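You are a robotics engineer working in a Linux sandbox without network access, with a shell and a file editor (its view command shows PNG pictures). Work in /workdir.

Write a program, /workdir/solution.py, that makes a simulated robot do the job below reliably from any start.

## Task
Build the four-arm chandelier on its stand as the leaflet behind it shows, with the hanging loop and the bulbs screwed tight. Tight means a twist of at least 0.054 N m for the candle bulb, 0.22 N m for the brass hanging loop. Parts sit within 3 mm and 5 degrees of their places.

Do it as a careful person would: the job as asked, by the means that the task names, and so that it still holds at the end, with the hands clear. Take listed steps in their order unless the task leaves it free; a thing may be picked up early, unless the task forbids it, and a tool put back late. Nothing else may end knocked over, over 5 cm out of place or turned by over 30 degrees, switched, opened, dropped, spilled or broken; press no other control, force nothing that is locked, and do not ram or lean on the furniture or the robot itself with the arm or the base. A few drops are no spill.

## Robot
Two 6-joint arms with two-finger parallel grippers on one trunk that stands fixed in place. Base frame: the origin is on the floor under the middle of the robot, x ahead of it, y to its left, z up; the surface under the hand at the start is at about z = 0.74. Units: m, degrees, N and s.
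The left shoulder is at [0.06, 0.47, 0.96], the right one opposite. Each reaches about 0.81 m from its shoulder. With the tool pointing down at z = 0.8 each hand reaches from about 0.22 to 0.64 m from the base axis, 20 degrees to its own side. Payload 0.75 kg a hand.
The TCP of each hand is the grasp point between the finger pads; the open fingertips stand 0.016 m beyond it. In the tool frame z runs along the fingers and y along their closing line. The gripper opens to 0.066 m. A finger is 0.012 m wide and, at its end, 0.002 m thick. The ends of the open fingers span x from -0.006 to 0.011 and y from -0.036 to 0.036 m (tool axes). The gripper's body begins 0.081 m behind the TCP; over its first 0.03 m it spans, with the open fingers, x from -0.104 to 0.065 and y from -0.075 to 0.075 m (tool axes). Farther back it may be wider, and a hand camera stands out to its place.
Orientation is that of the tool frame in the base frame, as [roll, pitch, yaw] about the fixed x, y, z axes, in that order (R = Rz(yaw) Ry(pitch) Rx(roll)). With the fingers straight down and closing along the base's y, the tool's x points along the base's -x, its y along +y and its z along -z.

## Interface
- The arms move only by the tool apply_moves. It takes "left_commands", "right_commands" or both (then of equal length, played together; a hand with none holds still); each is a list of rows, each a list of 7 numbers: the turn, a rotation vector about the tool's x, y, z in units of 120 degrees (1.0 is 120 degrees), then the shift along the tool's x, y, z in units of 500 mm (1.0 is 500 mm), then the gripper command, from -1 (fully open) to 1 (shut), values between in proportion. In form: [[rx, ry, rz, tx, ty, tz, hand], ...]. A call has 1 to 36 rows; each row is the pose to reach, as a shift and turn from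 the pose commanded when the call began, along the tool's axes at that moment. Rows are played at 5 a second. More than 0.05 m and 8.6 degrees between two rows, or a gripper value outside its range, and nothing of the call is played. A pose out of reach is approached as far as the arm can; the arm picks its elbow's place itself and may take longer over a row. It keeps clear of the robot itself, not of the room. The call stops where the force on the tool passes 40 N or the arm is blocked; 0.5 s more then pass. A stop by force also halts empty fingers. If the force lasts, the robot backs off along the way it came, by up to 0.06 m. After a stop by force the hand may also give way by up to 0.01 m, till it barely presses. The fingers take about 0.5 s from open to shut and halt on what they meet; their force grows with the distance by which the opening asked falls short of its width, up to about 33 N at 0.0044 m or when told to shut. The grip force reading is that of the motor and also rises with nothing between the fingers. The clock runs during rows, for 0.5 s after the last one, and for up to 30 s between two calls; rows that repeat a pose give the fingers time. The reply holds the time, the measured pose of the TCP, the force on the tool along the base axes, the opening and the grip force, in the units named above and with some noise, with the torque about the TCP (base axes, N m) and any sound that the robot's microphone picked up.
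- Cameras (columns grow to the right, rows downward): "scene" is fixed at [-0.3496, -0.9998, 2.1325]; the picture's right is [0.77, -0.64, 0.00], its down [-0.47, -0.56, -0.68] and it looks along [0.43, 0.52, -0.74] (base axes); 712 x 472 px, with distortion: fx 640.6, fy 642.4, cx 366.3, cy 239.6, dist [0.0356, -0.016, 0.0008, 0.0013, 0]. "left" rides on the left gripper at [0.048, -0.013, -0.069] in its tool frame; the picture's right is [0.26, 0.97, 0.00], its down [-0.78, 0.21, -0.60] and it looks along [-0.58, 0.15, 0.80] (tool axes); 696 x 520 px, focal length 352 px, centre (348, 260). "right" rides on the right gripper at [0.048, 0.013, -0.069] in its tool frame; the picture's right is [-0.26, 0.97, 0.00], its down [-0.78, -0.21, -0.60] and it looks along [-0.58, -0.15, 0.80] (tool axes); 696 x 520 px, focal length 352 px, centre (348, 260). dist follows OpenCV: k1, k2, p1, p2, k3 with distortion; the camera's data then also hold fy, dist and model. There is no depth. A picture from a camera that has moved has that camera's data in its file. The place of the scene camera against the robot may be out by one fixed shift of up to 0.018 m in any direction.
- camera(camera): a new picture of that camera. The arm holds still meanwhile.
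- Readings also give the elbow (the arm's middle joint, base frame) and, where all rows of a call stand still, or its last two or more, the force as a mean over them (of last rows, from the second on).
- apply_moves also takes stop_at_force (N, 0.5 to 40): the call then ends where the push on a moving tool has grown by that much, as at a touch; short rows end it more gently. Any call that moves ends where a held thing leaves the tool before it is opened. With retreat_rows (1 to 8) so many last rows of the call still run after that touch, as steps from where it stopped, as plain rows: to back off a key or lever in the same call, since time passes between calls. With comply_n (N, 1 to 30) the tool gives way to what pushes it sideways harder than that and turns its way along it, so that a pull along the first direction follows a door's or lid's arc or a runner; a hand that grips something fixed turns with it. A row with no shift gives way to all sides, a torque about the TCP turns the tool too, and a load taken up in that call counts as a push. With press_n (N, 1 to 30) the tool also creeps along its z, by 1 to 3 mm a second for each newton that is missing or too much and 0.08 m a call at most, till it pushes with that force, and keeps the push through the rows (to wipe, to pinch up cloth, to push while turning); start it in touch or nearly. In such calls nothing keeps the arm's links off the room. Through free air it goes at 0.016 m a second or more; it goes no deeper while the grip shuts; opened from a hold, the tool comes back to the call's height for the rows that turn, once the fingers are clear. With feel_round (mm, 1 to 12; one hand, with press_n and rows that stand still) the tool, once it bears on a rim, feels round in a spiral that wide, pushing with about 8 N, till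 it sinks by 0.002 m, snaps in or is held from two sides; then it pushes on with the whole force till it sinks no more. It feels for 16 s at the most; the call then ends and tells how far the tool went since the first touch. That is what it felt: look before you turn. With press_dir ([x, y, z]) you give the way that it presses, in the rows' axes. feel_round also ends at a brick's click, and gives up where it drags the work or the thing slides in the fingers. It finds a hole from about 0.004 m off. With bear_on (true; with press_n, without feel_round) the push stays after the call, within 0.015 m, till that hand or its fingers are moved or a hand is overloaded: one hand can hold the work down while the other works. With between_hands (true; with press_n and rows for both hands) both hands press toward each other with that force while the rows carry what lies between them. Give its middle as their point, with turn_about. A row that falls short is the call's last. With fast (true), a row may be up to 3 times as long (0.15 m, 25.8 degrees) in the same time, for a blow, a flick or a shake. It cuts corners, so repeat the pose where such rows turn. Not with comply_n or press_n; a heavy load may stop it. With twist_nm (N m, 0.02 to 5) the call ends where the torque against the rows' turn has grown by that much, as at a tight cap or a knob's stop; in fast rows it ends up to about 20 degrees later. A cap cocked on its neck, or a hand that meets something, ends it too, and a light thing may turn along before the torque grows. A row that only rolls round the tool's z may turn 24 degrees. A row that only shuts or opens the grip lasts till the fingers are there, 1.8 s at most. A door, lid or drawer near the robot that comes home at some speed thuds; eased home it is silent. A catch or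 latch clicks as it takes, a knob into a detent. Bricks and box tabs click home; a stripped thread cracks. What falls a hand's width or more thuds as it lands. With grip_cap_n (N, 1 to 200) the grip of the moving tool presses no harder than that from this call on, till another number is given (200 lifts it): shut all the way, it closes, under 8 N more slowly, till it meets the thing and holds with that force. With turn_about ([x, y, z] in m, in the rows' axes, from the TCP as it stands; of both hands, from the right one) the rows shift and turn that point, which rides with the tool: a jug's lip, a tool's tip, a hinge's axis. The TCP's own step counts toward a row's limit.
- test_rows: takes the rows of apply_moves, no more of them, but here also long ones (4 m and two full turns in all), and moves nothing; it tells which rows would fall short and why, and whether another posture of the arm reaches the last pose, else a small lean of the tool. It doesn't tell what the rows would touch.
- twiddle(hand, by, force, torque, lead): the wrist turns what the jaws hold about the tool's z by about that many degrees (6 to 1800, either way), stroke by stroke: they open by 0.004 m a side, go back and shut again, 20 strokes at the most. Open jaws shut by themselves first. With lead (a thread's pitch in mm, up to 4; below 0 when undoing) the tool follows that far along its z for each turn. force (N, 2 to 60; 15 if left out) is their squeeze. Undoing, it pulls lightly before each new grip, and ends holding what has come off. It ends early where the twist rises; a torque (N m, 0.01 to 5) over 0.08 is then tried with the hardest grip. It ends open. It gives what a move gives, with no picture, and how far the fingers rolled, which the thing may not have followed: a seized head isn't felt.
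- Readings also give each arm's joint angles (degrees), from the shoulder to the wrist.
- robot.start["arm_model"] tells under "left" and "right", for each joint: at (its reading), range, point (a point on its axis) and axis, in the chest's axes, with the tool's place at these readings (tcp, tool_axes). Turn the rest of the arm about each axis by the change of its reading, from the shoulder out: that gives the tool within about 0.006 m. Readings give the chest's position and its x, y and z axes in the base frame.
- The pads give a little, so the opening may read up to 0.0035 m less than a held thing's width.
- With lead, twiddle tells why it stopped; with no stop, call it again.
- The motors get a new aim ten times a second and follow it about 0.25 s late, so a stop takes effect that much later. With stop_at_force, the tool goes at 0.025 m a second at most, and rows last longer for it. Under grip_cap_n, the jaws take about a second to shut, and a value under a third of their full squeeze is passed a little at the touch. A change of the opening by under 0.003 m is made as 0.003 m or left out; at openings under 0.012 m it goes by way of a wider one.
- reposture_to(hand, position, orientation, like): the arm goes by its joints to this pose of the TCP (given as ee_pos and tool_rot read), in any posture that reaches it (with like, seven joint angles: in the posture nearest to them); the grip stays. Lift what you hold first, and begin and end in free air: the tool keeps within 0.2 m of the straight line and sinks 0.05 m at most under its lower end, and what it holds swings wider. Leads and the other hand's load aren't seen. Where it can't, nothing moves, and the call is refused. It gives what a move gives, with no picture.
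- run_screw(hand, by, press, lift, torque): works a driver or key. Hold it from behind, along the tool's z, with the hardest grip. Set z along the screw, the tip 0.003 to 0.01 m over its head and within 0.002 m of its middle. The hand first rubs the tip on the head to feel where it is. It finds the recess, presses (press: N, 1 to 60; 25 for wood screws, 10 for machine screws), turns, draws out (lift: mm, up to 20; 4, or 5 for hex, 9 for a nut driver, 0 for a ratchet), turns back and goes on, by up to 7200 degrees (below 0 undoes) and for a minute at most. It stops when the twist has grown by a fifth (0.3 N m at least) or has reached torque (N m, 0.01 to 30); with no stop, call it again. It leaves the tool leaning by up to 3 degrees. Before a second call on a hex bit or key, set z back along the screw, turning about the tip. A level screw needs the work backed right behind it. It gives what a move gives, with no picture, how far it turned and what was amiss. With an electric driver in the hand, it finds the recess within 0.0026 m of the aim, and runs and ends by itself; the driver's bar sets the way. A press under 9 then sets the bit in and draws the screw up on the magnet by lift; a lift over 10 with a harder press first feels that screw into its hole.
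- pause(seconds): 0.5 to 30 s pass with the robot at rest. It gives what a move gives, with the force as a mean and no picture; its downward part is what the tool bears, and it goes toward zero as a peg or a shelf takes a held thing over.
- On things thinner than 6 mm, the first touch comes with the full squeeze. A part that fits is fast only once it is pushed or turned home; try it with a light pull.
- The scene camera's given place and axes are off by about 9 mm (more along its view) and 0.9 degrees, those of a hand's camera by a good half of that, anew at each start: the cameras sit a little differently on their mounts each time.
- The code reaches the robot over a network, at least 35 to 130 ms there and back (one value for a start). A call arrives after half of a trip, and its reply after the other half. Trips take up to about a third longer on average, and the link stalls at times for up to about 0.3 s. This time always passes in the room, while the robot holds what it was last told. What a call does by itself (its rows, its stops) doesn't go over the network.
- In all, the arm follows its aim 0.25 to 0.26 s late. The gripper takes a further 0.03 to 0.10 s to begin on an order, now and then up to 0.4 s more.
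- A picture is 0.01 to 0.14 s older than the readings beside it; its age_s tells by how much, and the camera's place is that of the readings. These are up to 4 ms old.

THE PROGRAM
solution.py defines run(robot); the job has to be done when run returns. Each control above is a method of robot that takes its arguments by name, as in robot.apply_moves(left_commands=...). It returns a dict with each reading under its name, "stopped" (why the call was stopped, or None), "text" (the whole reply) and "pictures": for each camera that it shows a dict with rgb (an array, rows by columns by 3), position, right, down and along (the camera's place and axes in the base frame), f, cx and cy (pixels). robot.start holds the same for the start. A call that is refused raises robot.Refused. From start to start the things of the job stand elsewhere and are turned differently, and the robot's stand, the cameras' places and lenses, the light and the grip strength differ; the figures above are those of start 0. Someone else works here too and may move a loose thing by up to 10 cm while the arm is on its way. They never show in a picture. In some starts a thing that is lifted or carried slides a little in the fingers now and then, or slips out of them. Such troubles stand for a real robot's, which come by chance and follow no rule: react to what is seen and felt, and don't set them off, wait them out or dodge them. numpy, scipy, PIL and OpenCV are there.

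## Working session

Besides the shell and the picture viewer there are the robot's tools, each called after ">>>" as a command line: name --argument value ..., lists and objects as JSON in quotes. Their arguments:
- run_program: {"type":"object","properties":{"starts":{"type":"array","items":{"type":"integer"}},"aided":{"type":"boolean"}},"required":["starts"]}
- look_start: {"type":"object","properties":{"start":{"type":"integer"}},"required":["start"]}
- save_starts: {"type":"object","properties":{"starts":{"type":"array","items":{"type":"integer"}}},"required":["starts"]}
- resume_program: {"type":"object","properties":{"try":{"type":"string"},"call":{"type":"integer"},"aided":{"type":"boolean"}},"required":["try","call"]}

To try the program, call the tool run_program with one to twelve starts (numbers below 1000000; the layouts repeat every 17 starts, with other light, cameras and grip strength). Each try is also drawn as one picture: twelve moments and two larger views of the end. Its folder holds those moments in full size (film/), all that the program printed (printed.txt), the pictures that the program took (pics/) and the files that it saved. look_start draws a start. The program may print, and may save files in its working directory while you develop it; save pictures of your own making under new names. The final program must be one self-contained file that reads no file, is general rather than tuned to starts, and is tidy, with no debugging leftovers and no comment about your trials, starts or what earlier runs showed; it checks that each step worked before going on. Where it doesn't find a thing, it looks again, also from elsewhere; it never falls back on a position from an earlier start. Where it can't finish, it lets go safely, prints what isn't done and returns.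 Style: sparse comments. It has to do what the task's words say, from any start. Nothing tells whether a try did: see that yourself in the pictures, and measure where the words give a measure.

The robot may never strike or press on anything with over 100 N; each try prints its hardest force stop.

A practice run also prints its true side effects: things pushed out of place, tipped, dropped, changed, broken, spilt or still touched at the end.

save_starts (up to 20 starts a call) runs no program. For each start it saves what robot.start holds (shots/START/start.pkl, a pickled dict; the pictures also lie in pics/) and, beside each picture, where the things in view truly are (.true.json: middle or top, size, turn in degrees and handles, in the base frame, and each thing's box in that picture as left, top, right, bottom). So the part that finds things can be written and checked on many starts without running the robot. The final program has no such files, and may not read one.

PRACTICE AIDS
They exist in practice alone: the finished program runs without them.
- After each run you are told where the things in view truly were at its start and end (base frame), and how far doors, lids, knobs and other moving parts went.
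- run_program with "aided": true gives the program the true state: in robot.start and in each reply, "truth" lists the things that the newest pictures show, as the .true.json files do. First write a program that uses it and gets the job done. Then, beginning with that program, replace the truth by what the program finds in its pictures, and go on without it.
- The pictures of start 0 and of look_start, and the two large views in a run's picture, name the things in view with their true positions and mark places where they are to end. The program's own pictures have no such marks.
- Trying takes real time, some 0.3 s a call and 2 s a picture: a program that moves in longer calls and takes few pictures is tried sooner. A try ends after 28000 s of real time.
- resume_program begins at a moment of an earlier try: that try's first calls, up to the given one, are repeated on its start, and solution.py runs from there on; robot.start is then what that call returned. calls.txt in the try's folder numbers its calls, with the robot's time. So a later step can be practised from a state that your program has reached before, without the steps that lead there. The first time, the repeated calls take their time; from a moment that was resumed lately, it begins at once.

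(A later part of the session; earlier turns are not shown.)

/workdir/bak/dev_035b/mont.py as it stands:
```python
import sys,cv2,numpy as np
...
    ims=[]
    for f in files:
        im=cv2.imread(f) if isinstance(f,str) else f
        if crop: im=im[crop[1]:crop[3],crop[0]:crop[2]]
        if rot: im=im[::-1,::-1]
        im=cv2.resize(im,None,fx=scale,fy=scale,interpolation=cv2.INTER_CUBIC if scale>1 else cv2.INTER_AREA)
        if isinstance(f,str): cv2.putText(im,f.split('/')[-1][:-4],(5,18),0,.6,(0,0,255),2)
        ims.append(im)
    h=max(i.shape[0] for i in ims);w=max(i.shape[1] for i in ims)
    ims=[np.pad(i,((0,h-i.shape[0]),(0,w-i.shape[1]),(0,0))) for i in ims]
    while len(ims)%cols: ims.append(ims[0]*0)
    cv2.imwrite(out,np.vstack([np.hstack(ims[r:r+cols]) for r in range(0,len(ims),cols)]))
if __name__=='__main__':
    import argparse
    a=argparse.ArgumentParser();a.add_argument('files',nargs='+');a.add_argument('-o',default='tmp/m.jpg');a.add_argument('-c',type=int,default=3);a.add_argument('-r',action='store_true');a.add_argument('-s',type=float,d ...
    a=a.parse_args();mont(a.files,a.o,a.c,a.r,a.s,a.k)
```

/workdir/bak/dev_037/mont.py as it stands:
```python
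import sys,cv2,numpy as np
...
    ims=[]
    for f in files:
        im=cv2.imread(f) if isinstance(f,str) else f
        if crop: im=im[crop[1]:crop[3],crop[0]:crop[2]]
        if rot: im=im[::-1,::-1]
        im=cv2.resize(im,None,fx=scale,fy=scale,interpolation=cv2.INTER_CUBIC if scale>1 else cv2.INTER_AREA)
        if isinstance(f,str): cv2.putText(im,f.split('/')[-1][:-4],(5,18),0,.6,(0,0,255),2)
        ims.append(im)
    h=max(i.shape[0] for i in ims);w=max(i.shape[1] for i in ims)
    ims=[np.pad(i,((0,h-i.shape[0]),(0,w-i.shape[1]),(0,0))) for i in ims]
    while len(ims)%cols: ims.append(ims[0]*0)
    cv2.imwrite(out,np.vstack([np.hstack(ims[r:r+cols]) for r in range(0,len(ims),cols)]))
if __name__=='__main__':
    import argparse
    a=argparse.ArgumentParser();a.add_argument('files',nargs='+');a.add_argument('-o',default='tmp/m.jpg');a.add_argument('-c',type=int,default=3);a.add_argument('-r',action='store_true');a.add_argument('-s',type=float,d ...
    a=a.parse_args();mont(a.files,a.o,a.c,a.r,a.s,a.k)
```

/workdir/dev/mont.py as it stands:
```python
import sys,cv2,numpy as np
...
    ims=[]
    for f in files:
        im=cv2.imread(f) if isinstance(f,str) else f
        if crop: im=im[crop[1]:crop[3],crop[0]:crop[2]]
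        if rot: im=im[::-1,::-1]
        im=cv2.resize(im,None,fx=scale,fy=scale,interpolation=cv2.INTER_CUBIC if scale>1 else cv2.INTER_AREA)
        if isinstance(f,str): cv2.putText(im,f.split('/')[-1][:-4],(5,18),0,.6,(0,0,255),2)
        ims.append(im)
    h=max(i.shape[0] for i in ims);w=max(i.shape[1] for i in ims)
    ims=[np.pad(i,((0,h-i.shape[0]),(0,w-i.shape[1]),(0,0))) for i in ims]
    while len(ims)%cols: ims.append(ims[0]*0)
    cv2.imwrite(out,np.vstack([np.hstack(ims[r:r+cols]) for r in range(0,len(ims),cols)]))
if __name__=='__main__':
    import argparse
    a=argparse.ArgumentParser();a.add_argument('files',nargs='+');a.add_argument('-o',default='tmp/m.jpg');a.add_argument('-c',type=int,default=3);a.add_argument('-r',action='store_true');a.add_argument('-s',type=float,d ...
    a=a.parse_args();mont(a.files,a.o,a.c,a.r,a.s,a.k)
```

>>> run_program --starts '[4002,4003,4004,4005,4006,4007,4008,4009,4010,4011,4012,4013]' --aided false

```text
start 4002: the program ran to its end; ended at 1473 s after 855 calls; force stops 0; side effects: none; picture: runs/037_start4002/film.png
truly, at the start (base frame, m): brass chandelier body middle [0.495, -0.055, 0.848], turned -90.0 degrees; curved brass arm middle [0.293, 0.232, 0.789], turned 62.0 degrees; brass drip pan middle [0.323, -0.215, 0.759], turned -84.0 degrees; ivory candle sleeve middle [0.634, -0.342, 0.753], turned -91.0 degrees; curved brass arm middle [0.421, 0.258, 0.793], turned -109.0 degrees; brass drip pan middle [0.442, -0.239, 0.759], turned -36.0 degrees; ivory candle sleeve middle [0.547, -0.47, 0.753], turned 1.0 degrees; curved brass arm middle [0.481, 0.257, 0.793], turned -90.0 degrees; brass drip pan middle [0.362, -0.049, 0.759], turned 120.0 degrees; ivory candle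 sleeve middle [0.44, -0.475, 0.753], turned -179.0 degrees; curved brass arm middle [0.554, 0.257, 0.793], turned -90.0 degrees; brass drip pan middle [0.573, -0.174, 0.759], turned -96.0 degrees; ivory candle sleeve middle [0.48, -0.32, 0.772], turned 39.0 degrees; brass clamping plate middle [0.278, 0.042, 0.755], turned 172.0 degrees; teal baluster middle [0.377, 0.135, 0.778], turned -88.0 degrees; amber bead middle [0.289, -0.108, 0.767], turned 63.0 degrees
truly, at the end (base frame, m): brass chandelier body middle [0.367, -0.147, 0.848], turned -131.0 degrees; curved brass arm middle [0.363, -0.07, 0.855], turned 93.0 degrees; brass drip pan middle [0.487, -0.141, 0.86], turned -37.0 degrees; ivory candle sleeve middle [0.362, -0.027, 0.877], turned 82.0 degrees; curved brass arm middle [0.445, -0.143, 0.855], turned 3.0 degrees; brass drip pan middle [0.248, -0.156, 0.86], turned 149.0 degrees; ivory candle sleeve middle [0.375, -0.268, 0.876], turned 159.0 degrees; curved brass arm middle [0.372, -0.225, 0.855], turned -86.0 degrees; brass drip pan middle [0.361, -0.027, 0.86], turned -54.0 degrees; ivory candle sleeve middle [0.487, -0.141, 0.876], turned -169.0 degrees; curved brass arm middle [0.29, -0.153, 0.855], turned -176.0 degrees; brass drip pan middle [0.375, -0.268, 0.86], turned -91.0 degrees; ivory candle sleeve middle [0.248, -0.156, 0.876], turned -116.0 degrees; brass clamping plate middle [0.368, -0.148, 0.846], turned -62.0 degrees; teal baluster middle [0.368, -0.147, 0.878], turned -48.0 degrees; amber bead middle [0.368, -0.147, 0.919], turned 76.0 degrees
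The chandelier is built.

start 4003: the program ran to its end; ended at 1555 s after 913 calls; force stops 0; side effects: none; picture: runs/037_start4003/film.png
truly, at the start (base frame, m): brass chandelier body middle [0.535, -0.054, 0.848], turned -90.0 degrees; curved brass arm middle [0.349, 0.276, 0.793], turned -96.0 degrees; brass drip pan middle [0.408, -0.124, 0.759], turned -131.0 degrees; ivory candle sleeve middle [0.538, -0.338, 0.772], turned 127.0 degrees; curved brass arm middle [0.446, 0.258, 0.793], turned -90.0 degrees; brass drip pan middle [0.326, -0.104, 0.759], turned 87.0 degrees; ivory candle sleeve middle [0.352, -0.484, 0.753], turned 179.0 degrees; curved brass arm middle [0.521, 0.258, 0.793], turned -90.0 degrees; brass drip pan middle [0.475, -0.483, 0.747], turned 13.0 degrees; ivory candle sleeve middle [0.483, -0.319, 0.772], turned -21.0 degrees; curved brass arm middle [0.595, 0.258, 0.793], turned -90.0 degrees; brass drip pan middle [0.612, -0.221, 0.759], turned 18.0 degrees; ivory candle sleeve middle [0.428, -0.297, 0.772], turned -1.0 degrees; brass clamping plate middle [0.354, 0.08, 0.758], turned -15.0 degrees; teal baluster middle [0.369, -0.029, 0.778], turned -111.0 degrees; amber bead middle [0.533, 0.09, 0.767], turned 137.0 degrees
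truly, at the end (base frame, m): brass chandelier body middle [0.389, -0.192, 0.848], turned -66.0 degrees; curved brass arm middle [0.461, -0.22, 0.855], turned -22.0 degrees; brass drip pan middle [0.278, -0.15, 0.86], turned 36.0 degrees; ivory candle sleeve middle [0.278, -0.149, 0.877], turned -62.0 degrees; curved brass arm middle [0.418, -0.12, 0.855], turned 68.0 degrees; brass drip pan middle [0.501, -0.236, 0.86], turned 70.0 degrees; ivory candle sleeve middle [0.501, -0.237, 0.877], turned 73.0 degrees; curved brass arm middle [0.361, -0.264, 0.855], turned -112.0 degrees; brass drip pan middle [0.345, -0.303, 0.86], turned -90.0 degrees; ivory candle sleeve middle [0.345, -0.304, 0.877], turned -137.0 degrees; curved brass arm middle [0.317, -0.164, 0.855], turned 159.0 degrees; brass drip pan middle [0.435, -0.081, 0.86], turned -134.0 degrees; ivory candle sleeve middle [0.434, -0.08, 0.877], turned 124.0 degrees; brass clamping plate middle [0.389, -0.192, 0.846], turned -24.0 degrees; teal baluster middle [0.389, -0.192, 0.878], turned -117.0 degrees; amber bead middle [0.39, -0.192, 0.919], turned 103.0 degrees
The chandelier is built.

start 4004: the program ran to its end; ended at 2120 s after 1163 calls; force stops 0; side effects: none; picture: runs/037_start4004/film.png
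truly, at the start (base frame, m): brass chandelier body middle [0.594, -0.047, 0.848], turned -89.0 degrees; curved brass arm middle [0.426, 0.263, 0.793], turned -89.0 degrees; brass drip pan middle [0.417, -0.171, 0.759], turned 146.0 degrees; ivory candle sleeve middle [0.635, -0.333, 0.772], turned 36.0 degrees; curved brass arm middle [0.51, 0.241, 0.793], turned 115.0 degrees; brass drip pan middle [0.439, -0.255, 0.759], turned 74.0 degrees; ivory candle sleeve middle [0.439, -0.454, 0.76], turned 86.0 degrees; curved brass arm middle [0.576, 0.264, 0.793], turned -89.0 degrees; brass drip pan middle [0.581, -0.232, 0.759], turned -89.0 degrees; ivory candle sleeve middle [0.648, -0.451, 0.76], turned -174.0 degrees; curved brass arm middle [0.65, 0.265, 0.793], turned -89.0 degrees; brass drip pan middle [0.672, -0.179, 0.759], turned -98.0 degrees; ivory candle sleeve middle [0.544, -0.478, 0.753], turned -177.0 degrees; brass clamping plate middle [0.376, 0.067, 0.756], turned 99.0 degrees; teal baluster middle [0.4, -0.029, 0.778], turned 22.0 degrees; amber bead middle [0.596, 0.12, 0.767], turned -176.0 degrees
truly, at the end (base frame, m): brass chandelier body middle [0.439, -0.212, 0.848], turned -58.0 degrees; curved brass arm middle [0.514, -0.23, 0.855], turned -14.0 degrees; brass drip pan middle [0.556, -0.241, 0.86], turned 144.0 degrees; ivory candle sleeve middle [0.411, -0.328, 0.876], turned 21.0 degrees; curved brass arm middle [0.42, -0.287, 0.855], turned -104.0 degrees; brass drip pan middle [0.468, -0.095, 0.86], turned 172.0 degrees; ivory candle sleeve middle [0.467, -0.095, 0.876], turned -68.0 degrees; curved brass arm middle [0.457, -0.137, 0.855], turned 76.0 degrees; brass drip pan middle [0.323, -0.183, 0.86], turned 171.0 degrees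; ivory candle sleeve middle [0.322, -0.183, 0.876], turned 47.0 degrees; curved brass arm middle [0.363, -0.193, 0.855], turned 166.0 degrees; brass drip pan middle [0.41, -0.328, 0.86], turned 159.0 degrees; ivory candle sleeve middle [0.555, -0.241, 0.876], turned 12.0 degrees; brass clamping plate middle [0.439, -0.212, 0.846], turned 91.0 degrees; teal baluster middle [0.439, -0.211, 0.878], turned 9.0 degrees; amber bead middle [0.439, -0.211, 0.919], turned 177.0 degrees
Trying again: the arm swings in the fingers.
Trying again: the chandelier cannot be moved.
Trying again: the chandelier cannot be moved.
Trying again: the chandelier cannot be moved.
Trying again: the chandelier cannot be moved.
Trying again: the chandelier cannot be moved.
Trying again: the chandelier cannot be moved.
Trying again: the chandelier cannot be moved.
Trying again: the chandelier cannot be moved.
Trying again: the chandelier cannot be moved.
Trying again: the chandelier cannot be moved.
Trying again: the chandelier cannot be moved.
Trying again: the chandelier cannot be moved.
Trying again: the chandelier cannot be moved.
Trying again: the chandelier cannot be moved.
Trying again: the chandelier cannot be moved.
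Trying again: the chandelier cannot be moved.
Trying again: the chandelier cannot be moved.
Trying again: the chandelier cannot be moved.
Trying again: the chandelier cannot be moved.
Trying again: the chandelier cannot be moved.
Trying again: the chandelier cannot be moved.
Trying again: the chandelier cannot be moved.
Trying again: the chandelier cannot be moved.
Trying again: the chandelier cannot be moved.
Trying again: the chandelier cannot be moved.
Trying again: the chandelier cannot be moved.
Trying again: the chandelier cannot be moved.
Trying again: the chandelier cannot be moved.
Trying again: the chandelier cannot be moved.
Trying again: the chandelier cannot be moved.
Trying again: the chandelier cannot be moved.
Trying again: the chandelier cannot be moved.
Trying again: the chandelier cannot be moved.
Trying again: the chandelier cannot be moved.
Trying again: the chandelier cannot be moved.
Trying again: the chandelier cannot be moved.
Trying again: the chandelier cannot be moved.
Trying again: the chandelier cannot be moved.
Trying again: the chandelier cannot be moved.
Trying again: the chandelier cannot be moved.
Trying again: the chandelier cannot be moved.
Trying again: the chandelier cannot be moved.
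Trying again: the chandelier cannot be moved.
Trying again: the chandelier cannot be moved.
Trying again: the chandelier cannot be moved.
The chandelier is built.

start 4005: the program ran to its end; ended at 1373 s after 796 calls; force stops 1, the hardest at 40 N; side effects: none; picture: runs/037_start4005/film.png
truly, at the start (base frame, m): brass chandelier body middle [0.495, -0.055, 0.848], turned -90.0 degrees; curved brass arm middle [0.331, 0.257, 0.793], turned -90.0 degrees; brass drip pan middle [0.291, -0.225, 0.759], turned -179.0 degrees; ivory candle sleeve middle [0.439, -0.461, 0.76], turned -130.0 degrees; curved brass arm middle [0.406, 0.257, 0.793], turned -90.0 degrees; brass drip pan middle [0.38, -0.256, 0.759], turned -143.0 degrees; ivory candle sleeve middle [0.3, -0.327, 0.772], turned -179.0 degrees; curved brass arm middle [0.481, 0.257, 0.793], turned -90.0 degrees; brass drip pan middle [0.329, -0.112, 0.759], turned -19.0 degrees; ivory candle sleeve middle [0.306, -0.474, 0.753], turned 4.0 degrees; curved brass arm middle [0.554, 0.257, 0.793], turned -90.0 degrees; brass drip pan middle [0.557, -0.179, 0.759], turned 176.0 degrees; ivory candle sleeve middle [0.569, -0.478, 0.753], turned 178.0 degrees; brass clamping plate middle [0.345, 0.066, 0.758], turned 178.0 degrees; teal baluster middle [0.49, 0.07, 0.778], turned -166.0 degrees; amber bead middle [0.304, -0.003, 0.767], turned -79.0 degrees
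truly, at the end (base frame, m): brass chandelier body middle [0.358, -0.175, 0.848], turned -103.0 degrees; curved brass arm middle [0.424, -0.135, 0.855], turned 31.0 degrees; brass drip pan middle [0.46, -0.114, 0.86], turned -132.0 degrees; ivory candle sleeve middle [0.461, -0.113, 0.877], turned -63.0 degrees; curved brass arm middle [0.398, -0.241, 0.855], turned -59.0 degrees; brass drip pan middle [0.42, -0.279, 0.86], turned 164.0 degrees; ivory candle sleeve middle [0.296, -0.073, 0.877], turned -60.0 degrees; curved brass arm middle [0.318, -0.11, 0.855], turned 121.0 degrees; brass drip pan middle [0.256, -0.237, 0.86], turned 147.0 degrees; ivory candle sleeve middle [0.42, -0.278, 0.877], turned -85.0 degrees; curved brass arm middle [0.292, -0.216, 0.855], turned -149.0 degrees; brass drip pan middle [0.297, -0.073, 0.86], turned -60.0 degrees; ivory candle sleeve middle [0.256, -0.237, 0.877], turned 131.0 degrees; brass clamping plate middle [0.358, -0.175, 0.846], turned 122.0 degrees; teal baluster middle [0.358, -0.175, 0.878], turned 151.0 degrees; amber bead middle [0.358, -0.175, 0.919], turned -112.0 degrees
The chandelier is built.

start 4006: the program ran to its end; ended at 1390 s after 811 calls; force stops 0; side effects: none; picture: runs/037_start4006/film.png
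truly, at the start (base frame, m): brass chandelier body middle [0.543, -0.11, 0.848], turned -90.0 degrees; curved brass arm middle [0.38, 0.203, 0.793], turned -90.0 degrees; brass drip pan middle [0.343, -0.265, 0.759], turned 106.0 degrees; ivory candle sleeve middle [0.572, -0.497, 0.772], turned 88.0 degrees; curved brass arm middle [0.455, 0.203, 0.793], turned -90.0 degrees; brass drip pan middle [0.459, -0.267, 0.759], turned -105.0 degrees; ivory candle sleeve middle [0.39, -0.532, 0.753], turned 180.0 degrees; curved brass arm middle [0.53, 0.202, 0.793], turned -90.0 degrees; brass drip pan middle [0.365, -0.143, 0.759], turned 70.0 degrees; ivory candle sleeve middle [0.505, -0.382, 0.772], turned -173.0 degrees; curved brass arm middle [0.603, 0.202, 0.793], turned -90.0 degrees; brass drip pan middle [0.636, -0.243, 0.759], turned 48.0 degrees; ivory candle sleeve middle [0.477, -0.544, 0.753], turned -2.0 degrees; brass clamping plate middle [0.378, 0.076, 0.758], turned -90.0 degrees; teal baluster middle [0.344, -0.037, 0.778], turned -156.0 degrees; amber bead middle [0.41, -0.048, 0.767], turned -81.0 degrees
truly, at the end (base frame, m): brass chandelier body middle [0.418, -0.206, 0.848], turned -40.0 degrees; curved brass arm middle [0.341, -0.213, 0.855], turned -175.0 degrees; brass drip pan middle [0.409, -0.086, 0.86], turned -158.0 degrees; ivory candle sleeve middle [0.537, -0.197, 0.877], turned 120.0 degrees; curved brass arm middle [0.495, -0.2, 0.855], turned 4.0 degrees; brass drip pan middle [0.537, -0.197, 0.86], turned -111.0 degrees; ivory candle sleeve middle [0.427, -0.325, 0.877], turned 20.0 degrees; curved brass arm middle [0.424, -0.283, 0.855], turned -86.0 degrees; brass drip pan middle [0.427, -0.327, 0.86], turned -17.0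 degrees; ivory candle sleeve middle [0.299, -0.216, 0.877], turned 24.0 degrees; curved brass arm middle [0.412, -0.129, 0.855], turned 94.0 degrees; brass drip pan middle [0.299, -0.215, 0.86], turned -70.0 degrees; ivory candle sleeve middle [0.409, -0.086, 0.877], turned 23.0 degrees; brass clamping plate middle [0.418, -0.206, 0.846], turned -84.0 degrees; teal baluster middle [0.419, -0.206, 0.878], turned -155.0 degrees; amber bead middle [0.419, -0.206, 0.919], turned -73.0 degrees
The chandelier is built.

start 4007: the program ran to its end; ended at 681 s after 320 calls; force stops 0; side effects: none; picture: runs/037_start4007/film.png
truly, at the start (base frame, m): brass chandelier body middle [0.491, -0.073, 0.848], turned 156.0 degrees; curved brass arm middle [0.325, 0.26, 0.793], turned -90.0 degrees; brass drip pan middle [0.313, -0.261, 0.759], turned -177.0 degrees; ivory candle sleeve middle [0.418, -0.484, 0.754], turned -6.0 degrees; curved brass arm middle [0.4, 0.259, 0.793], turned -90.0 degrees; brass drip pan middle [0.349, 0.045, 0.759], turned 0.0 degrees; ivory candle sleeve middle [0.328, -0.456, 0.76], turned 73.0 degrees; curved brass arm middle [0.475, 0.259, 0.793], turned -90.0 degrees; brass drip pan middle [0.296, -0.147, 0.759], turned -78.0 degrees; ivory candle sleeve middle [0.373, -0.296, 0.772], turned -76.0 degrees; curved brass arm middle [0.549, 0.259, 0.793], turned -90.0 degrees; brass drip pan middle [0.576, -0.246, 0.759], turned 165.0 degrees; ivory candle sleeve middle [0.502, -0.467, 0.753], turned -180.0 degrees; brass clamping plate middle [0.324, 0.133, 0.758], turned -90.0 degrees; teal baluster middle [0.399, 0.132, 0.778], turned -90.0 degrees; amber bead middle [0.289, -0.023, 0.767], turned 164.0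 degrees
truly, at the end (base frame, m): brass chandelier body middle [0.385, -0.167, 0.848], turned 138.0 degrees; curved brass arm middle [0.407, 0.261, 0.771], turned -56.0 degrees; brass drip pan middle [0.384, -0.572, 0.747], turned -176.0 degrees; ivory candle sleeve middle [0.418, -0.484, 0.754], turned -6.0 degrees; curved brass arm middle [0.462, -0.162, 0.855], turned 3.0 degrees; brass drip pan middle [0.349, 0.045, 0.759], turned 0.0 degrees; ivory candle sleeve middle [0.328, -0.456, 0.76], turned 73.0 degrees; curved brass arm middle [0.38, -0.089, 0.855], turned 93.0 degrees; brass drip pan middle [0.474, -0.55, 0.747], turned -69.0 degrees; ivory candle sleeve middle [0.361, -0.505, 0.76], turned -45.0 degrees; curved brass arm middle [0.389, -0.244, 0.855], turned -87.0 degrees; brass drip pan middle [0.576, -0.247, 0.759], turned 165.0 degrees; ivory candle sleeve middle [0.502, -0.467, 0.753], turned -180.0 degrees; brass clamping plate middle [0.324, 0.133, 0.758], turned -90.0 degrees; teal baluster middle [0.399, 0.132, 0.778], turned -90.0 degrees; amber bead middle [0.289, -0.023, 0.767], turned 164.0 degrees
Trying again: the arm swings in the fingers.
Giving up: the next arm is nowhere to be seen.
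Not done: 1 x arm not fitted; 1 x plate not fitted; 1 x baluster not fitted; 1 x bead not fitted; 1 x loop not fitted; 4 x pan not fitted; 4 x sleeve not fitted; 4 x bulb not fitted.

start 4008: the program ran to its end; ended at 1382 s after 782 calls; force stops 0; side effects: none; picture: runs/037_start4008/film.png
truly, at the start (base frame, m): brass chandelier body middle [0.49, -0.053, 0.848], turned -90.0 degrees; curved brass arm middle [0.328, 0.261, 0.793], turned -90.0 degrees; brass drip pan middle [0.287, -0.026, 0.759], turned -138.0 degrees; ivory candle sleeve middle [0.624, -0.367, 0.754], turned -88.0 degrees; curved brass arm middle [0.403, 0.26, 0.793], turned -90.0 degrees; brass drip pan middle [0.328, -0.234, 0.759], turned 122.0 degrees; ivory candle sleeve middle [0.398, -0.317, 0.772], turned -90.0 degrees; curved brass arm middle [0.478, 0.259, 0.793], turned -90.0 degrees; brass drip pan middle [0.298, -0.113, 0.759], turned -80.0 degrees; ivory candle sleeve middle [0.475, -0.439, 0.772], turned -52.0 degrees; curved brass arm middle [0.552, 0.259, 0.793], turned -91.0 degrees; brass drip pan middle [0.584, -0.205, 0.759], turned -11.0 degrees; ivory candle sleeve middle [0.582, -0.438, 0.772], turned -75.0 degrees; brass clamping plate middle [0.278, 0.111, 0.757], turned 2.0 degrees; teal baluster middle [0.357, 0.112, 0.778], turned 106.0 degrees; amber bead middle [0.483, 0.06, 0.767], turned -1.0 degrees
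truly, at the end (base frame, m): brass chandelier body middle [0.358, -0.161, 0.848], turned -61.0 degrees; curved brass arm middle [0.381, -0.087, 0.855], turned 73.0 degrees; brass drip pan middle [0.244, -0.127, 0.86], turned 50.0 degrees; ivory candle sleeve middle [0.394, -0.047, 0.877], turned 53.0 degrees; curved brass arm middle [0.433, -0.183, 0.855], turned -17.0 degrees; brass drip pan middle [0.395, -0.047, 0.86], turned -170.0 degrees; ivory candle sleeve middle [0.244, -0.128, 0.876], turned 73.0 degrees; curved brass arm middle [0.337, -0.236, 0.855], turned -106.0 degrees; brass drip pan middle [0.474, -0.196, 0.86], turned -88.0 degrees; ivory candle sleeve middle [0.324, -0.276, 0.876], turned -159.0 degrees; curved brass arm middle [0.284, -0.139, 0.855], turned 163.0 degrees; brass drip pan middle [0.325, -0.276, 0.86], turned 28.0 degrees; ivory candle sleeve middle [0.473, -0.195, 0.876], turned -92.0 degrees; brass clamping plate middle [0.359, -0.161, 0.846], turned -33.0 degrees; teal baluster middle [0.359, -0.161, 0.878], turned 147.0 degrees; amber bead middle [0.359, -0.162, 0.919], turned -51.0 degrees
The chandelier is built.

start 4009: the program ran to its end; ended at 1495 s after 855 calls; force stops 0; side effects: none; picture: runs/037_start4009/film.png
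truly, at the start (base frame, m): brass chandelier body middle [0.495, -0.055, 0.848], turned -90.0 degrees; curved brass arm middle [0.331, 0.257, 0.793], turned -90.0 degrees; brass drip pan middle [0.286, -0.128, 0.759], turned 54.0 degrees; ivory candle sleeve middle [0.636, -0.373, 0.753], turned 88.0 degrees; curved brass arm middle [0.406, 0.257, 0.793], turned -90.0 degrees; brass drip pan middle [0.494, -0.489, 0.747], turned 92.0 degrees; ivory candle sleeve middle [0.404, -0.464, 0.76], turned 62.0 degrees; curved brass arm middle [0.481, 0.257, 0.793], turned -90.0 degrees; brass drip pan middle [0.385, -0.179, 0.759], turned -171.0 degrees; ivory candle sleeve middle [0.304, -0.496, 0.753], turned -176.0 degrees; curved brass arm middle [0.554, 0.257, 0.793], turned -90.0 degrees; brass drip pan middle [0.601, -0.193, 0.759], turned 8.0 degrees; ivory candle sleeve middle [0.288, -0.292, 0.772], turned 150.0 degrees; brass clamping plate middle [0.279, 0.084, 0.756], turned -171.0 degrees; teal baluster middle [0.366, 0.078, 0.778], turned -129.0 degrees; amber bead middle [0.496, 0.064, 0.767], turned -33.0 degrees
truly, at the end (base frame, m): brass chandelier body middle [0.364, -0.153, 0.848], turned -129.0 degrees; curved brass arm middle [0.441, -0.146, 0.855], turned 5.0 degrees; brass drip pan middle [0.374, -0.272, 0.86], turned -22.0 degrees; ivory candle sleeve middle [0.245, -0.164, 0.876], turned 139.0 degrees; curved brass arm middle [0.357, -0.076, 0.855], turned 95.0 degrees; brass drip pan middle [0.245, -0.164, 0.86], turned -78.0 degrees; ivory candle sleeve middle [0.484, -0.142, 0.876], turned 75.0 degrees; curved brass arm middle [0.371, -0.23, 0.855], turned -85.0 degrees; brass drip pan middle [0.353, -0.033, 0.86], turned 23.0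 degrees; ivory candle sleeve middle [0.374, -0.273, 0.876], turned 25.0 degrees; curved brass arm middle [0.287, -0.161, 0.855], turned -175.0 degrees; brass drip pan middle [0.484, -0.142, 0.86], turned 14.0 degrees; ivory candle sleeve middle [0.353, -0.034, 0.876], turned -111.0 degrees; brass clamping plate middle [0.365, -0.153, 0.846], turned -14.0 degrees; teal baluster middle [0.365, -0.154, 0.878], turned -49.0 degrees; amber bead middle [0.364, -0.154, 0.919], turned -80.0 degrees
Trying again: no sleeve can be picked up.
Trying again: no sleeve can be picked up.
Trying again: the bulb does not go on.
The chandelier is built.

start 4010: the program ran to its end; ended at 1490 s after 840 calls; force stops 0; side effects: none; picture: runs/037_start4010/film.png
truly, at the start (base frame, m): brass chandelier body middle [0.499, -0.022, 0.848], turned 2.0 degrees; curved brass arm middle [0.301, 0.24, 0.789], turned 48.0 degrees; brass drip pan middle [0.336, -0.124, 0.759], turned 29.0 degrees; curved brass arm middle [0.406, 0.257, 0.793], turned -90.0 degrees; brass drip pan middle [0.405, -0.24, 0.759], turned -90.0 degrees; ivory candle sleeve middle [0.412, -0.437, 0.772], turned -170.0 degrees; curved brass arm middle [0.481, 0.257, 0.793], turned -90.0 degrees; brass drip pan middle [0.48, -0.24, 0.759], turned -90.0 degrees; ivory candle sleeve middle [0.287, -0.312, 0.772], turned 22.0 degrees; curved brass arm middle [0.554, 0.257, 0.793], turned -90.0 degrees; brass drip pan middle [0.563, -0.188, 0.759], turned -56.0 degrees; ivory candle sleeve middle [0.563, -0.437, 0.772], turned -159.0 degrees; brass clamping plate middle [0.339, 0.089, 0.758], turned -54.0 degrees; teal baluster middle [0.317, -0.043, 0.778], turned 109.0 degrees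; amber bead middle [0.48, 0.13, 0.767], turned -90.0 degrees; candle bulb middle [0.33, -0.39, 0.8], turned -90.0 degrees
truly, at the end (base frame, m): brass chandelier body middle [0.351, -0.182, 0.848], turned -2.0 degrees; curved brass arm middle [0.299, -0.125, 0.855], turned 132.0 degrees; curved brass arm middle [0.409, -0.13, 0.855], turned 42.0 degrees; brass drip pan middle [0.263, -0.262, 0.86], turned 137.0 degrees; ivory candle sleeve middle [0.441, -0.102, 0.876], turned -125.0 degrees; curved brass arm middle [0.403, -0.239, 0.855], turned -48.0 degrees; brass drip pan middle [0.27, -0.092, 0.86], turned 61.0 degrees; ivory candle sleeve middle [0.271, -0.093, 0.877], turned 177.0 degrees; curved brass arm middle [0.294, -0.234, 0.855], turned -138.0 degrees; brass drip pan middle [0.44, -0.102, 0.86], turned -21.0 degrees; ivory candle sleeve middle [0.262, -0.262, 0.877], turned 157.0 degrees; brass clamping plate middle [0.351, -0.183, 0.846], turned -12.0 degrees; teal baluster middle [0.351, -0.183, 0.878], turned -136.0 degrees; candle bulb middle [0.271, -0.093, 0.928], turned 44.0 degrees; candle bulb middle [0.441, -0.101, 0.927], turned 33.0 degrees; candle bulb middle [0.432, -0.272, 0.928], turned -1.0 degrees
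The chandelier is built.

start 4011: the program ran to its end; ended at 1847 s after 1110 calls; force stops 0; side effects: none; picture: runs/037_start4011/film.png
truly, at the start (base frame, m): brass chandelier body middle [0.342, -0.101, 0.848], turned 129.0 degrees; curved brass arm middle [0.307, 0.224, 0.793], turned 90.0 degrees; brass drip pan middle [0.324, -0.25, 0.759], turned -91.0 degrees; ivory candle sleeve middle [0.323, -0.33, 0.772], turned -91.0 degrees; curved brass arm middle [0.407, 0.246, 0.793], turned -91.0 degrees; brass drip pan middle [0.399, -0.251, 0.759], turned -91.0 degrees; ivory candle sleeve middle [0.446, -0.455, 0.772], turned 153.0 degrees; curved brass arm middle [0.482, 0.244, 0.793], turned -91.0 degrees; brass drip pan middle [0.474, -0.252, 0.759], turned -91.0 degrees; ivory candle sleeve middle [0.465, -0.307, 0.772], turned -175.0 degrees; curved brass arm middle [0.555, 0.243, 0.793], turned -91.0 degrees; brass drip pan middle [0.582, -0.034, 0.759], turned 154.0 degrees; ivory candle sleeve middle [0.597, -0.334, 0.772], turned -10.0 degrees; brass clamping plate middle [0.292, 0.125, 0.758], turned -7.0 degrees; teal baluster middle [0.361, 0.07, 0.778], turned 1.0 degrees; amber bead middle [0.499, 0.08, 0.767], turned -83.0 degrees
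truly, at the end (base frame, m): brass chandelier body middle [0.348, -0.132, 0.848], turned 138.0 degrees; curved brass arm middle [0.425, -0.129, 0.855], turned 2.0 degrees; brass drip pan middle [0.468, -0.127, 0.86], turned -5.0 degrees; ivory candle sleeve middle [0.228, -0.138, 0.877], turned 169.0 degrees; curved brass arm middle [0.344, -0.055, 0.855], turned 92.0 degrees; brass drip pan middle [0.228, -0.137, 0.86], turned 79.0 degrees; ivory candle sleeve middle [0.343, -0.013, 0.877], turned -104.0 degrees; curved brass arm middle [0.352, -0.21, 0.855], turned -87.0 degrees; brass drip pan middle [0.355, -0.252, 0.86], turned -100.0 degrees; ivory candle sleeve middle [0.355, -0.252, 0.877], turned -177.0 degrees; curved brass arm middle [0.27, -0.136, 0.855], turned -178.0 degrees; brass drip pan middle [0.343, -0.011, 0.86], turned -126.0 degrees; ivory candle sleeve middle [0.467, -0.127, 0.877], turned 3.0 degrees; brass clamping plate middle [0.348, -0.132, 0.846], turned 47.0 degrees; teal baluster middle [0.348, -0.133, 0.878], turned 71.0 degrees; amber bead middle [0.348, -0.132, 0.919], turned -47.0 degrees
Trying again: the arm does not go on.
Trying again: the arm has slid in the fingers.
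Trying again: the arm cannot be brought to its place as it is held.
Trying again: the arm has moved.
The chandelier is built.

start 4012: the program ran to its end; ended at 1413 s after 813 calls; force stops 0; side effects: none; picture: runs/037_start4012/film.png
truly, at the start (base frame, m): brass chandelier body middle [0.365, -0.016, 0.848], turned -28.0 degrees; curved brass arm middle [0.331, 0.257, 0.793], turned -90.0 degrees; brass drip pan middle [0.3, -0.258, 0.759], turned -111.0 degrees; ivory candle sleeve middle [0.447, -0.297, 0.772], turned -80.0 degrees; curved brass arm middle [0.406, 0.257, 0.793], turned -90.0 degrees; brass drip pan middle [0.405, -0.24, 0.759], turned -90.0 degrees; ivory candle sleeve middle [0.589, -0.323, 0.772], turned -104.0 degrees; curved brass arm middle [0.481, 0.257, 0.793], turned -90.0 degrees; brass drip pan middle [0.48, -0.24, 0.759], turned -90.0 degrees; ivory candle sleeve middle [0.43, -0.47, 0.76], turned -177.0 degrees; curved brass arm middle [0.554, 0.257, 0.793], turned -90.0 degrees; brass drip pan middle [0.556, -0.024, 0.759], turned 109.0 degrees; ivory candle sleeve middle [0.583, -0.466, 0.76], turned -61.0 degrees; brass clamping plate middle [0.33, 0.13, 0.758], turned -90.0 degrees; teal baluster middle [0.405, 0.13, 0.778], turned -90.0 degrees; amber bead middle [0.441, -0.172, 0.767], turned -51.0 degrees
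truly, at the end (base frame, m): brass chandelier body middle [0.353, -0.137, 0.848], turned -27.0 degrees; curved brass arm middle [0.329, -0.063, 0.855], turned 107.0 degrees; brass drip pan middle [0.467, -0.1, 0.86], turned -92.0 degrees; ivory candle sleeve middle [0.316, -0.023, 0.877], turned 68.0 degrees; curved brass arm middle [0.426, -0.113, 0.855], turned 17.0 degrees; brass drip pan middle [0.388, -0.251, 0.86], turned -138.0 degrees; ivory candle sleeve middle [0.388, -0.251, 0.877], turned 178.0 degrees; curved brass arm middle [0.279, -0.16, 0.855], turned -162.0 degrees; brass drip pan middle [0.239, -0.173, 0.86], turned -101.0 degrees; ivory candle sleeve middle [0.466, -0.101, 0.877], turned -139.0 degrees; curved brass arm middle [0.376, -0.21, 0.855], turned -73.0 degrees; brass drip pan middle [0.317, -0.023, 0.86], turned -17.0 degrees; ivory candle sleeve middle [0.239, -0.173, 0.877], turned 133.0 degrees; brass clamping plate middle [0.352, -0.136, 0.846], turned 16.0 degrees; teal baluster middle [0.352, -0.136, 0.878], turned -71.0 degrees; amber bead middle [0.352, -0.136, 0.919], turned -38.0 degrees
Trying again: the baluster has slid in the fingers.
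Trying again: the pan is not where it was.
The chandelier is built.

start 4013: the program ran to its end; ended at 1666 s after 993 calls; force stops 0; side effects: none; picture: runs/037_start4013/film.png
truly, at the start (base frame, m): brass chandelier body middle [0.495, -0.105, 0.848], turned -90.0 degrees; curved brass arm middle [0.331, 0.207, 0.793], turned -90.0 degrees; brass drip pan middle [0.324, -0.135, 0.759], turned -108.0 degrees; ivory candle sleeve middle [0.364, -0.384, 0.772], turned 65.0 degrees; curved brass arm middle [0.406, 0.207, 0.793], turned -90.0 degrees; brass drip pan middle [0.378, -0.232, 0.759], turned -30.0 degrees; ivory candle sleeve middle [0.59, -0.376, 0.772], turned -71.0 degrees; curved brass arm middle [0.488, 0.191, 0.793], turned 83.0 degrees; brass drip pan middle [0.48, -0.29, 0.759], turned -90.0 degrees; ivory candle sleeve middle [0.48, -0.37, 0.772], turned -90.0 degrees; curved brass arm middle [0.554, 0.207, 0.793], turned -90.0 degrees; brass drip pan middle [0.558, -0.25, 0.759], turned 16.0 degrees; ivory candle sleeve middle [0.423, -0.517, 0.76], turned -96.0 degrees; brass clamping plate middle [0.33, 0.08, 0.758], turned -90.0 degrees; teal baluster middle [0.303, -0.012, 0.778], turned -64.0 degrees; amber bead middle [0.48, 0.08, 0.767], turned -90.0 degrees
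truly, at the end (base frame, m): brass chandelier body middle [0.36, -0.184, 0.848], turned -104.0 degrees; curved brass arm middle [0.428, -0.146, 0.855], turned 29.0 degrees; brass drip pan middle [0.301, -0.079, 0.86], turned 14.0 degrees; ivory candle sleeve middle [0.421, -0.287, 0.876], turned 38.0 degrees; curved brass arm middle [0.399, -0.251, 0.855], turned -60.0 degrees; brass drip pan middle [0.257, -0.243, 0.86], turned 169.0 degrees; ivory candle sleeve middle [0.301, -0.079, 0.876], turned 70.0 degrees; curved brass arm middle [0.294, -0.223, 0.855], turned -150.0 degrees; brass drip pan middle [0.421, -0.287, 0.86], turned -160.0 degrees; ivory candle sleeve middle [0.465, -0.125, 0.876], turned -49.0 degrees; curved brass arm middle [0.322, -0.117, 0.855], turned 120.0 degrees; brass drip pan middle [0.465, -0.125, 0.86], turned 39.0 degrees; ivory candle sleeve middle [0.256, -0.244, 0.876], turned 60.0 degrees; brass clamping plate middle [0.36, -0.184, 0.846], turned -127.0 degrees; teal baluster middle [0.36, -0.184, 0.878], turned -96.0 degrees; amber bead middle [0.36, -0.184, 0.919], turned -83.0 degrees
Trying again: the arm has slid in the fingers.
Trying again: the arm has slid in the fingers.
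Trying again: the arm has slid in the fingers.
Trying again: the arm is not where it was put.
Trying again: the bead does not go on.
The chandelier is built.
```

```bash
cd /workdir; ls runs/037_start4007 runs/037_start4007/film; ls runs/037_start4007/pics | wc -l; ls runs/037_start4007/pics | tail -8; sed -n 235,300p runs/037_start4007/calls.txt | cut -c1-150
```

```text
runs/037_start4007:
calls.txt
film
film.png
pics
printed.txt
solution.py

runs/037_start4007/film:
00_0s.png
01_27s.png
02_78s.png
03_97s.png
04_135s.png
05_180s.png
06_229s.png
07_286s.png
08_361s.png
09_428s.png
10_567s.png
11_681s.png
216
352_right.json
352_right.png
354_right.json
354_right.png
357_right.json
357_right.png
359_right.json
359_right.png
235 418.0 s apply_moves
236 418.0 s camera
237 428.2 s apply_moves
238 428.3 s camera
239 431.7 s apply_moves
240 431.7 s camera
241 436.7 s apply_moves
242 436.8 s camera
243 464.5 s apply_moves
244 464.5 s camera
245 468.5 s apply_moves
246 468.6 s camera
247 470.3 s apply_moves
248 470.4 s camera
249 474.0 s apply_moves
250 474.0 s camera
251 477.4 s apply_moves
252 477.5 s camera
253 479.7 s apply_moves
254 479.7 s camera
255 483.3 s apply_moves
256 486.9 s apply_moves
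257 486.9 s camera
258 492.1 s apply_moves
259 492.2 s camera
260 494.6 s apply_moves
261 494.6 s camera
262 498.6 s apply_moves
263 498.7 s camera
264 502.1 s apply_moves
265 502.1 s camera
266 504.5 s apply_moves
267 504.6 s camera
268 537.5 s apply_moves
269 540.7 s apply_moves
270 540.8 s camera
271 544.5 s apply_moves
272 544.6 s camera
273 546.6 s apply_moves
274 546.6 s camera
275 549.4 s apply_moves
276 549.5 s camera
277 552.7 s apply_moves
278 552.7 s camera
279 554.9 s apply_moves
280 555.0 s camera
281 558.3 s apply_moves
282 561.7 s apply_moves
283 561.8 s camera
284 564.6 s apply_moves
285 564.6 s camera
286 567.0 s apply_moves
287 567.0 s camera
288 570.2 s apply_moves
289 570.3 s camera
290 573.9 s apply_moves
291 573.9 s camera
292 576.3 s apply_moves
293 576.4 s camera
294 609.3 s apply_moves
295 612.3 s apply_moves
296 612.4 s camera
297 615.8 s apply_moves
298 615.8 s camera
299 618.0 s apply_moves
300 618.1 s camera
```

View /workdir/runs/037_start4007/film.png

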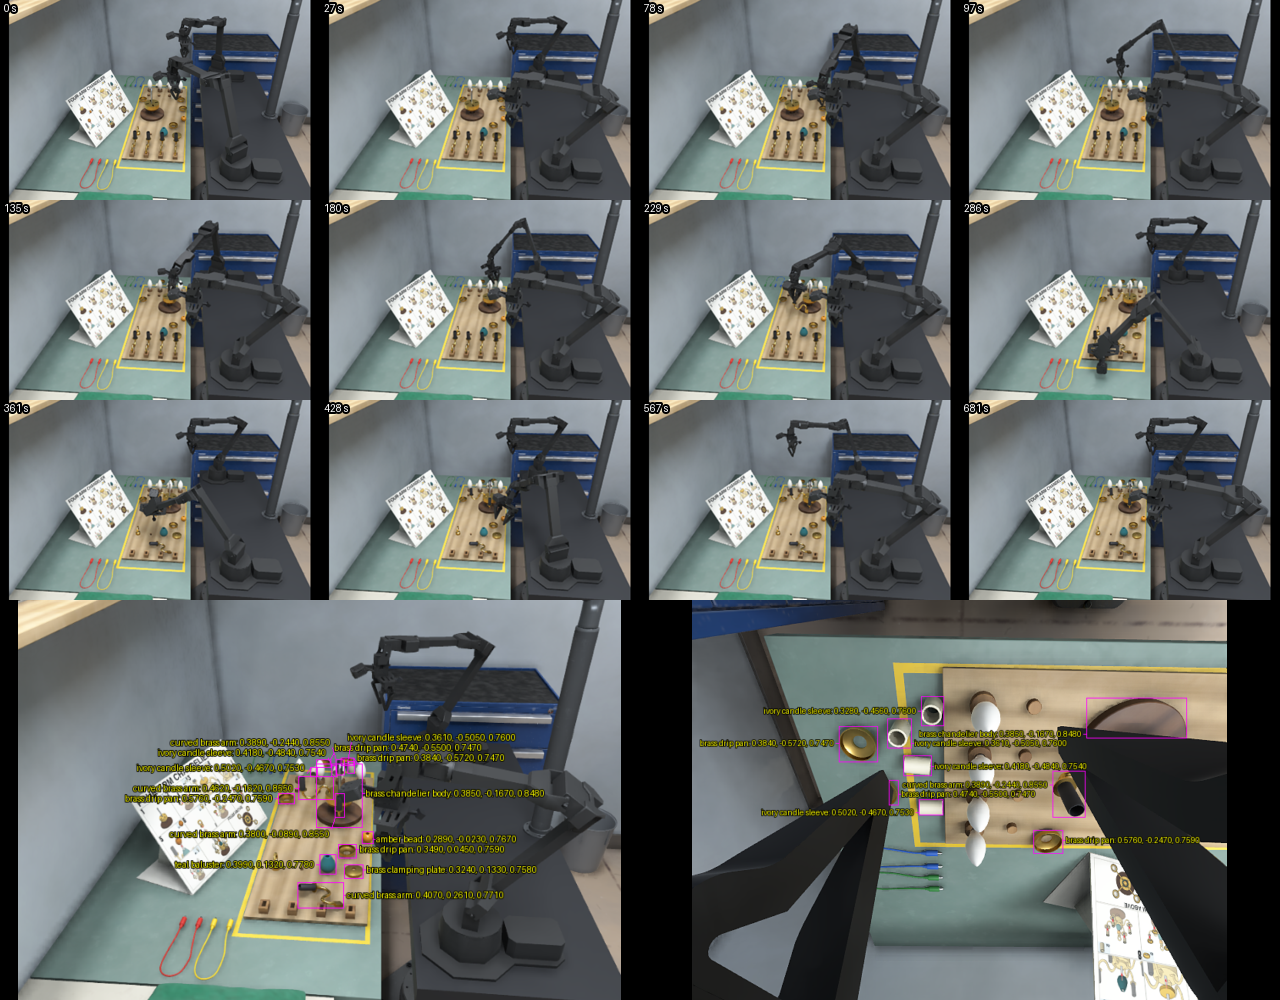

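```bash
cd /workdir && ls runs/037_start4007/pics/*.png | xargs -n1 basename | tr '\n' ' '; echo; grep -c camera runs/037_start4007/calls.txt; cat runs/037_start4007/pics/352_right.json | head -c 900; sed -n 150,236p runs/037_start4007/calls.txt | tr '\n' ';' | sed 's/apply_moves/m/g;s/camera/CAM/g'
```

```text
000_left.png 000_right.png 000_scene.png 006_left.png 008_left.png 011_left.png 013_left.png 016_left.png 018_left.png 022_right.png 025_right.png 027_right.png 030_right.png 032_right.png 035_right.png 038_right.png 044_right.png 047_right.png 053_right.png 055_right.png 061_right.png 064_right.png 069_right.png 072_right.png 082_right.png 085_right.png 087_right.png 090_right.png 099_right.png 101_right.png 107_right.png 111_left.png 117_left.png 121_left.png 123_right.png 133_right.png 136_right.png 138_right.png 148_right.png 150_right.png 152_right.png 156_right.png 160_left.png 166_left.png 173_left.png 180_left.png 182_left.png 184_right.png 194_right.png 196_right.png 198_right.png 208_right.png 210_right.png 212_right.png 216_right.png 220_left.png 226_left.png 229_left.png 231_right.png 239_right.png 242_right.png 244_right.png 253_right.png 255_right.png 257_right.png 262_right.png 265_left.png 267_left.png 269_left.png 272_left.png 274_left.png 276_left.png 279_left.png 281_left.png 283_left.png 285_left.png 287_left.png 289_left.png 292_right.png 295_right.png 297_right.png 299_right.png 301_right.png 303_right.png 307_left.png 309_left.png 311_left.png 313_left.png 315_left.png 317_left.png 320_right.png 322_right.png 325_right.png 327_right.png 329_right.png 331_right.png 335_left.png 337_left.png 339_left.png 341_left.png 343_left.png 345_left.png 348_right.png 350_right.png 352_right.png 354_right.png 357_right.png 359_right.png 
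105
{"position": [0.412, -0.3457, 1.1154], "right": [0.7533, 0.6544, 0.0659], "down": [0.5284, -0.6617, 0.532], "along": [0.3918, -0.3659, -0.8441], "f": 352.0, "cx": 348.0, "cy": 260.0, "age_s": 0.048}150 283.0 s m;151 284.1 s m;152 285.9 s m;153 285.9 s CAM;154 290.1 s m;155 290.1 s CAM;156 294.0 s m;157 294.1 s CAM;158 296.6 s m;159 297.7 s m;160 298.7 s m;161 299.6 s m;162 300.8 s m;163 302.1 s m;164 303.7 s m;165 307.5 s m;166 307.5 s CAM;167 315.6 s m;168 315.6 s CAM;169 317.8 s m;170 317.8 s CAM;171 319.7 s m;172 320.7 s m;173 321.7 s m;174 322.6 s m;175 323.6 s m;176 324.5 s m;177 325.5 s m;178 326.8 s m;179 326.9 s CAM;180 329.0 s m;181 329.1 s CAM;182 331.2 s m;183 331.2 s CAM;184 332.9 s m;185 334.3 s m;186 335.9 s m;187 335.9 s CAM;188 342.5 s m;189 347.1 s m;190 347.1 s CAM;191 350.9 s m;192 352.1 s m;193 353.0 s m;194 354.2 s m;195 355.9 s m;196 356.0 s CAM;197 360.6 s m;198 360.6 s CAM;199 364.9 s m;200 364.9 s CAM;201 366.9 s m;202 368.0 s m;203 369.0 s m;204 370.1 s m;205 371.5 s m;206 373.0 s m;207 377.6 s m;208 377.7 s CAM;209 381.7 s m;210 381.8 s CAM;211 383.9 s m;212 383.9 s CAM;213 385.7 s m;214 386.6 s m;215 387.6 s m;216 388.6 s m;217 389.5 s m;218 390.5 s m;219 391.4 s m;220 393.0 s m;221 393.1 s CAM;222 395.5 s m;223 395.5 s CAM;224 398.0 s m;225 398.0 s CAM;226 400.0 s m;227 401.4 s m;228 402.9 s m;229 403.0 s CAM;230 406.1 s m;231 409.9 s m;232 409.9 s CAM;233 413.9 s m;234 414.0 s CAM;235 418.0 s m;236 418.0 s CAM;
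```

```bash
cd /workdir/runs/037_start4007/pics && python /workdir/dev/mont.py 160_left.png 166_left.png 173_left.png 265_left.png 267_left.png 269_left.png 272_left.png 274_left.png 279_left.png -c 3 -s 0.75; cd /workdir; ls -la tmp/m.jpg; cat dev/lib.py | head -70
```

```text
-rw-r--r-- 1 agent agent 203077 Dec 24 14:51 tmp/m.jpg
import pickle,sys,json,os,time,glob
for f in sorted(glob.glob('/workdir/dev/s[0-9][0-9]_*.py')): exec(compile(open(f).read(),f,'exec'))
sys.path.insert(0,'/workdir/dev')
from mont import mont
exec(open('/workdir/dev/devtools.py').read())

class _U(pickle.Unpickler):
    def persistent_load(s,p): return None if p=='robot' else SHAPES[p[1]]
    def find_class(s,m,n): return globals()[n] if n in globals() and not m.startswith(('numpy','scipy','builtins')) else Job if n=='DevJob' else super().find_class(m,n)
def snap(run,n):
    with open(f'/workdir/runs/{run}/b_{n}.pkl','rb') as f: world,hand,q,width,png,f_,centre=_U(f).load()
    v=View.__new__(View);Picture.__init__(v,dict(rgb=cv2.imdecode(png,1),f=f_,cx=centre[0]+.5,cy=centre[1]+.5));v.hand,v.q,v.width=hand,q,width
    return world,hand,v
def cp(run,n):
    with open(f'/workdir/runs/{run}/cp_{n}.pkl','rb') as f: return _U(f).load()[1]
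def tile(ims,c=2,path='/workdir/tmp/m.jpg'):
    ims=ims+[ims[0]*0]*(-len(ims)%c);cv2.imwrite(path,np.vstack([np.hstack(ims[k:k+c]) for k in range(0,len(ims),c)]))
def plot(x,y,c=None,title='',xl=None,yl=None,size=(420,300)):
    W,H=size;im=np.full((H,W,3),255,np.uint8);xl=xl or (np.min(x),np.max(x)+1e-9);yl=yl or (np.min(y),np.max(y)+1e-9)
    f=lambda a,b:(int(40+(a-xl[0])/(xl[1]-xl[0])*(W-50)),int(H-20-(b-yl[0])/(yl[1]-yl[0])*(H-40)))
    for t in np.linspace(0,1,5):
        a,b=xl[0]+t*(xl[1]-xl[0]),yl[0]+t*(yl[1]-yl[0])
        cv2.line(im,f(a,yl[0]),f(a,yl[1]),(220,)*3);cv2.line(im,f(xl[0],b),f(xl[1],b),(220,)*3)
        cv2.putText(im,f'{a:.3g}',(f(a,0)[0]-15,H-5),0,.35,0);cv2.putText(im,f'{b:.3g}',(0,f(0,b)[1]+4),0,.35,0)
    for k,(a,b) in enumerate(zip(x,y)): cv2.circle(im,f(a,b),2,(0,0,220) if c is None or c[k]>0 else (220,0,0) if c[k]<0 else (0,160,0),-1)
    cv2.putText(im,title,(45,13),0,.45,0);return im
class _P(pickle.Pickler):
    def persistent_id(s,o): return ('shape',next(k for k,v in SHAPES.items() if v is o)) if isinstance(o,Shape) and o is not FINGERTIP else None
def dump(o,path):
    with open(path,'wb') as f: _P(f).dump(o)
def load(path):
    with open(path,'rb') as f: return _U(f).load()
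def calls(run): return sorted(int(f.split('_')[-1][:-4]) for f in glob.glob(f'/workdir/runs/{run}/b_*.pkl'))
def truth_at(run,n):
    L=pickle.load(open(f'/workdir/runs/{run}/log.pkl','rb'));return next(r for k,_,_,r in L if k==n).get('truth',[])
```

```bash
cd /workdir && P=runs/037_start4007/pics; rm -rf $P/tmp; python dev/mont.py $P/160_left.png $P/166_left.png $P/173_left.png $P/265_left.png $P/267_left.png $P/269_left.png $P/272_left.png $P/274_left.png $P/279_left.png -c 3 -s 0.75; cat dev/mont.py | head -20; ls -la tmp/m.jpg
```

```text
import sys,cv2,numpy as np
def mont(files,out="tmp/m.jpg",cols=3,rot=False,scale=1.0,crop=None):
    ims=[]
    for f in files:
        im=cv2.imread(f) if isinstance(f,str) else f
        if crop: im=im[crop[1]:crop[3],crop[0]:crop[2]]
        if rot: im=im[::-1,::-1]
        im=cv2.resize(im,None,fx=scale,fy=scale,interpolation=cv2.INTER_CUBIC if scale>1 else cv2.INTER_AREA)
        if isinstance(f,str): cv2.putText(im,f.split('/')[-1][:-4],(5,18),0,.6,(0,0,255),2)
        ims.append(im)
    h=max(i.shape[0] for i in ims);w=max(i.shape[1] for i in ims)
    ims=[np.pad(i,((0,h-i.shape[0]),(0,w-i.shape[1]),(0,0))) for i in ims]
    while len(ims)%cols: ims.append(ims[0]*0)
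    cv2.imwrite(out,np.vstack([np.hstack(ims[r:r+cols]) for r in range(0,len(ims),cols)]))
if __name__=='__main__':
    import argparse
    a=argparse.ArgumentParser();a.add_argument('files',nargs='+');a.add_argument('-o',default='tmp/m.jpg');a.add_argument('-c',type=int,default=3);a.add_argument('-r',action='store_true');a.add_argument('-s',type=float,default=1);a.add_argument('-k',type=int,nargs=4)
    a=a.parse_args();mont(a.files,a.o,a.c,a.r,a.s,a.k)
-rw-r--r-- 1 agent agent 467744 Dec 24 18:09 tmp/m.jpg
```

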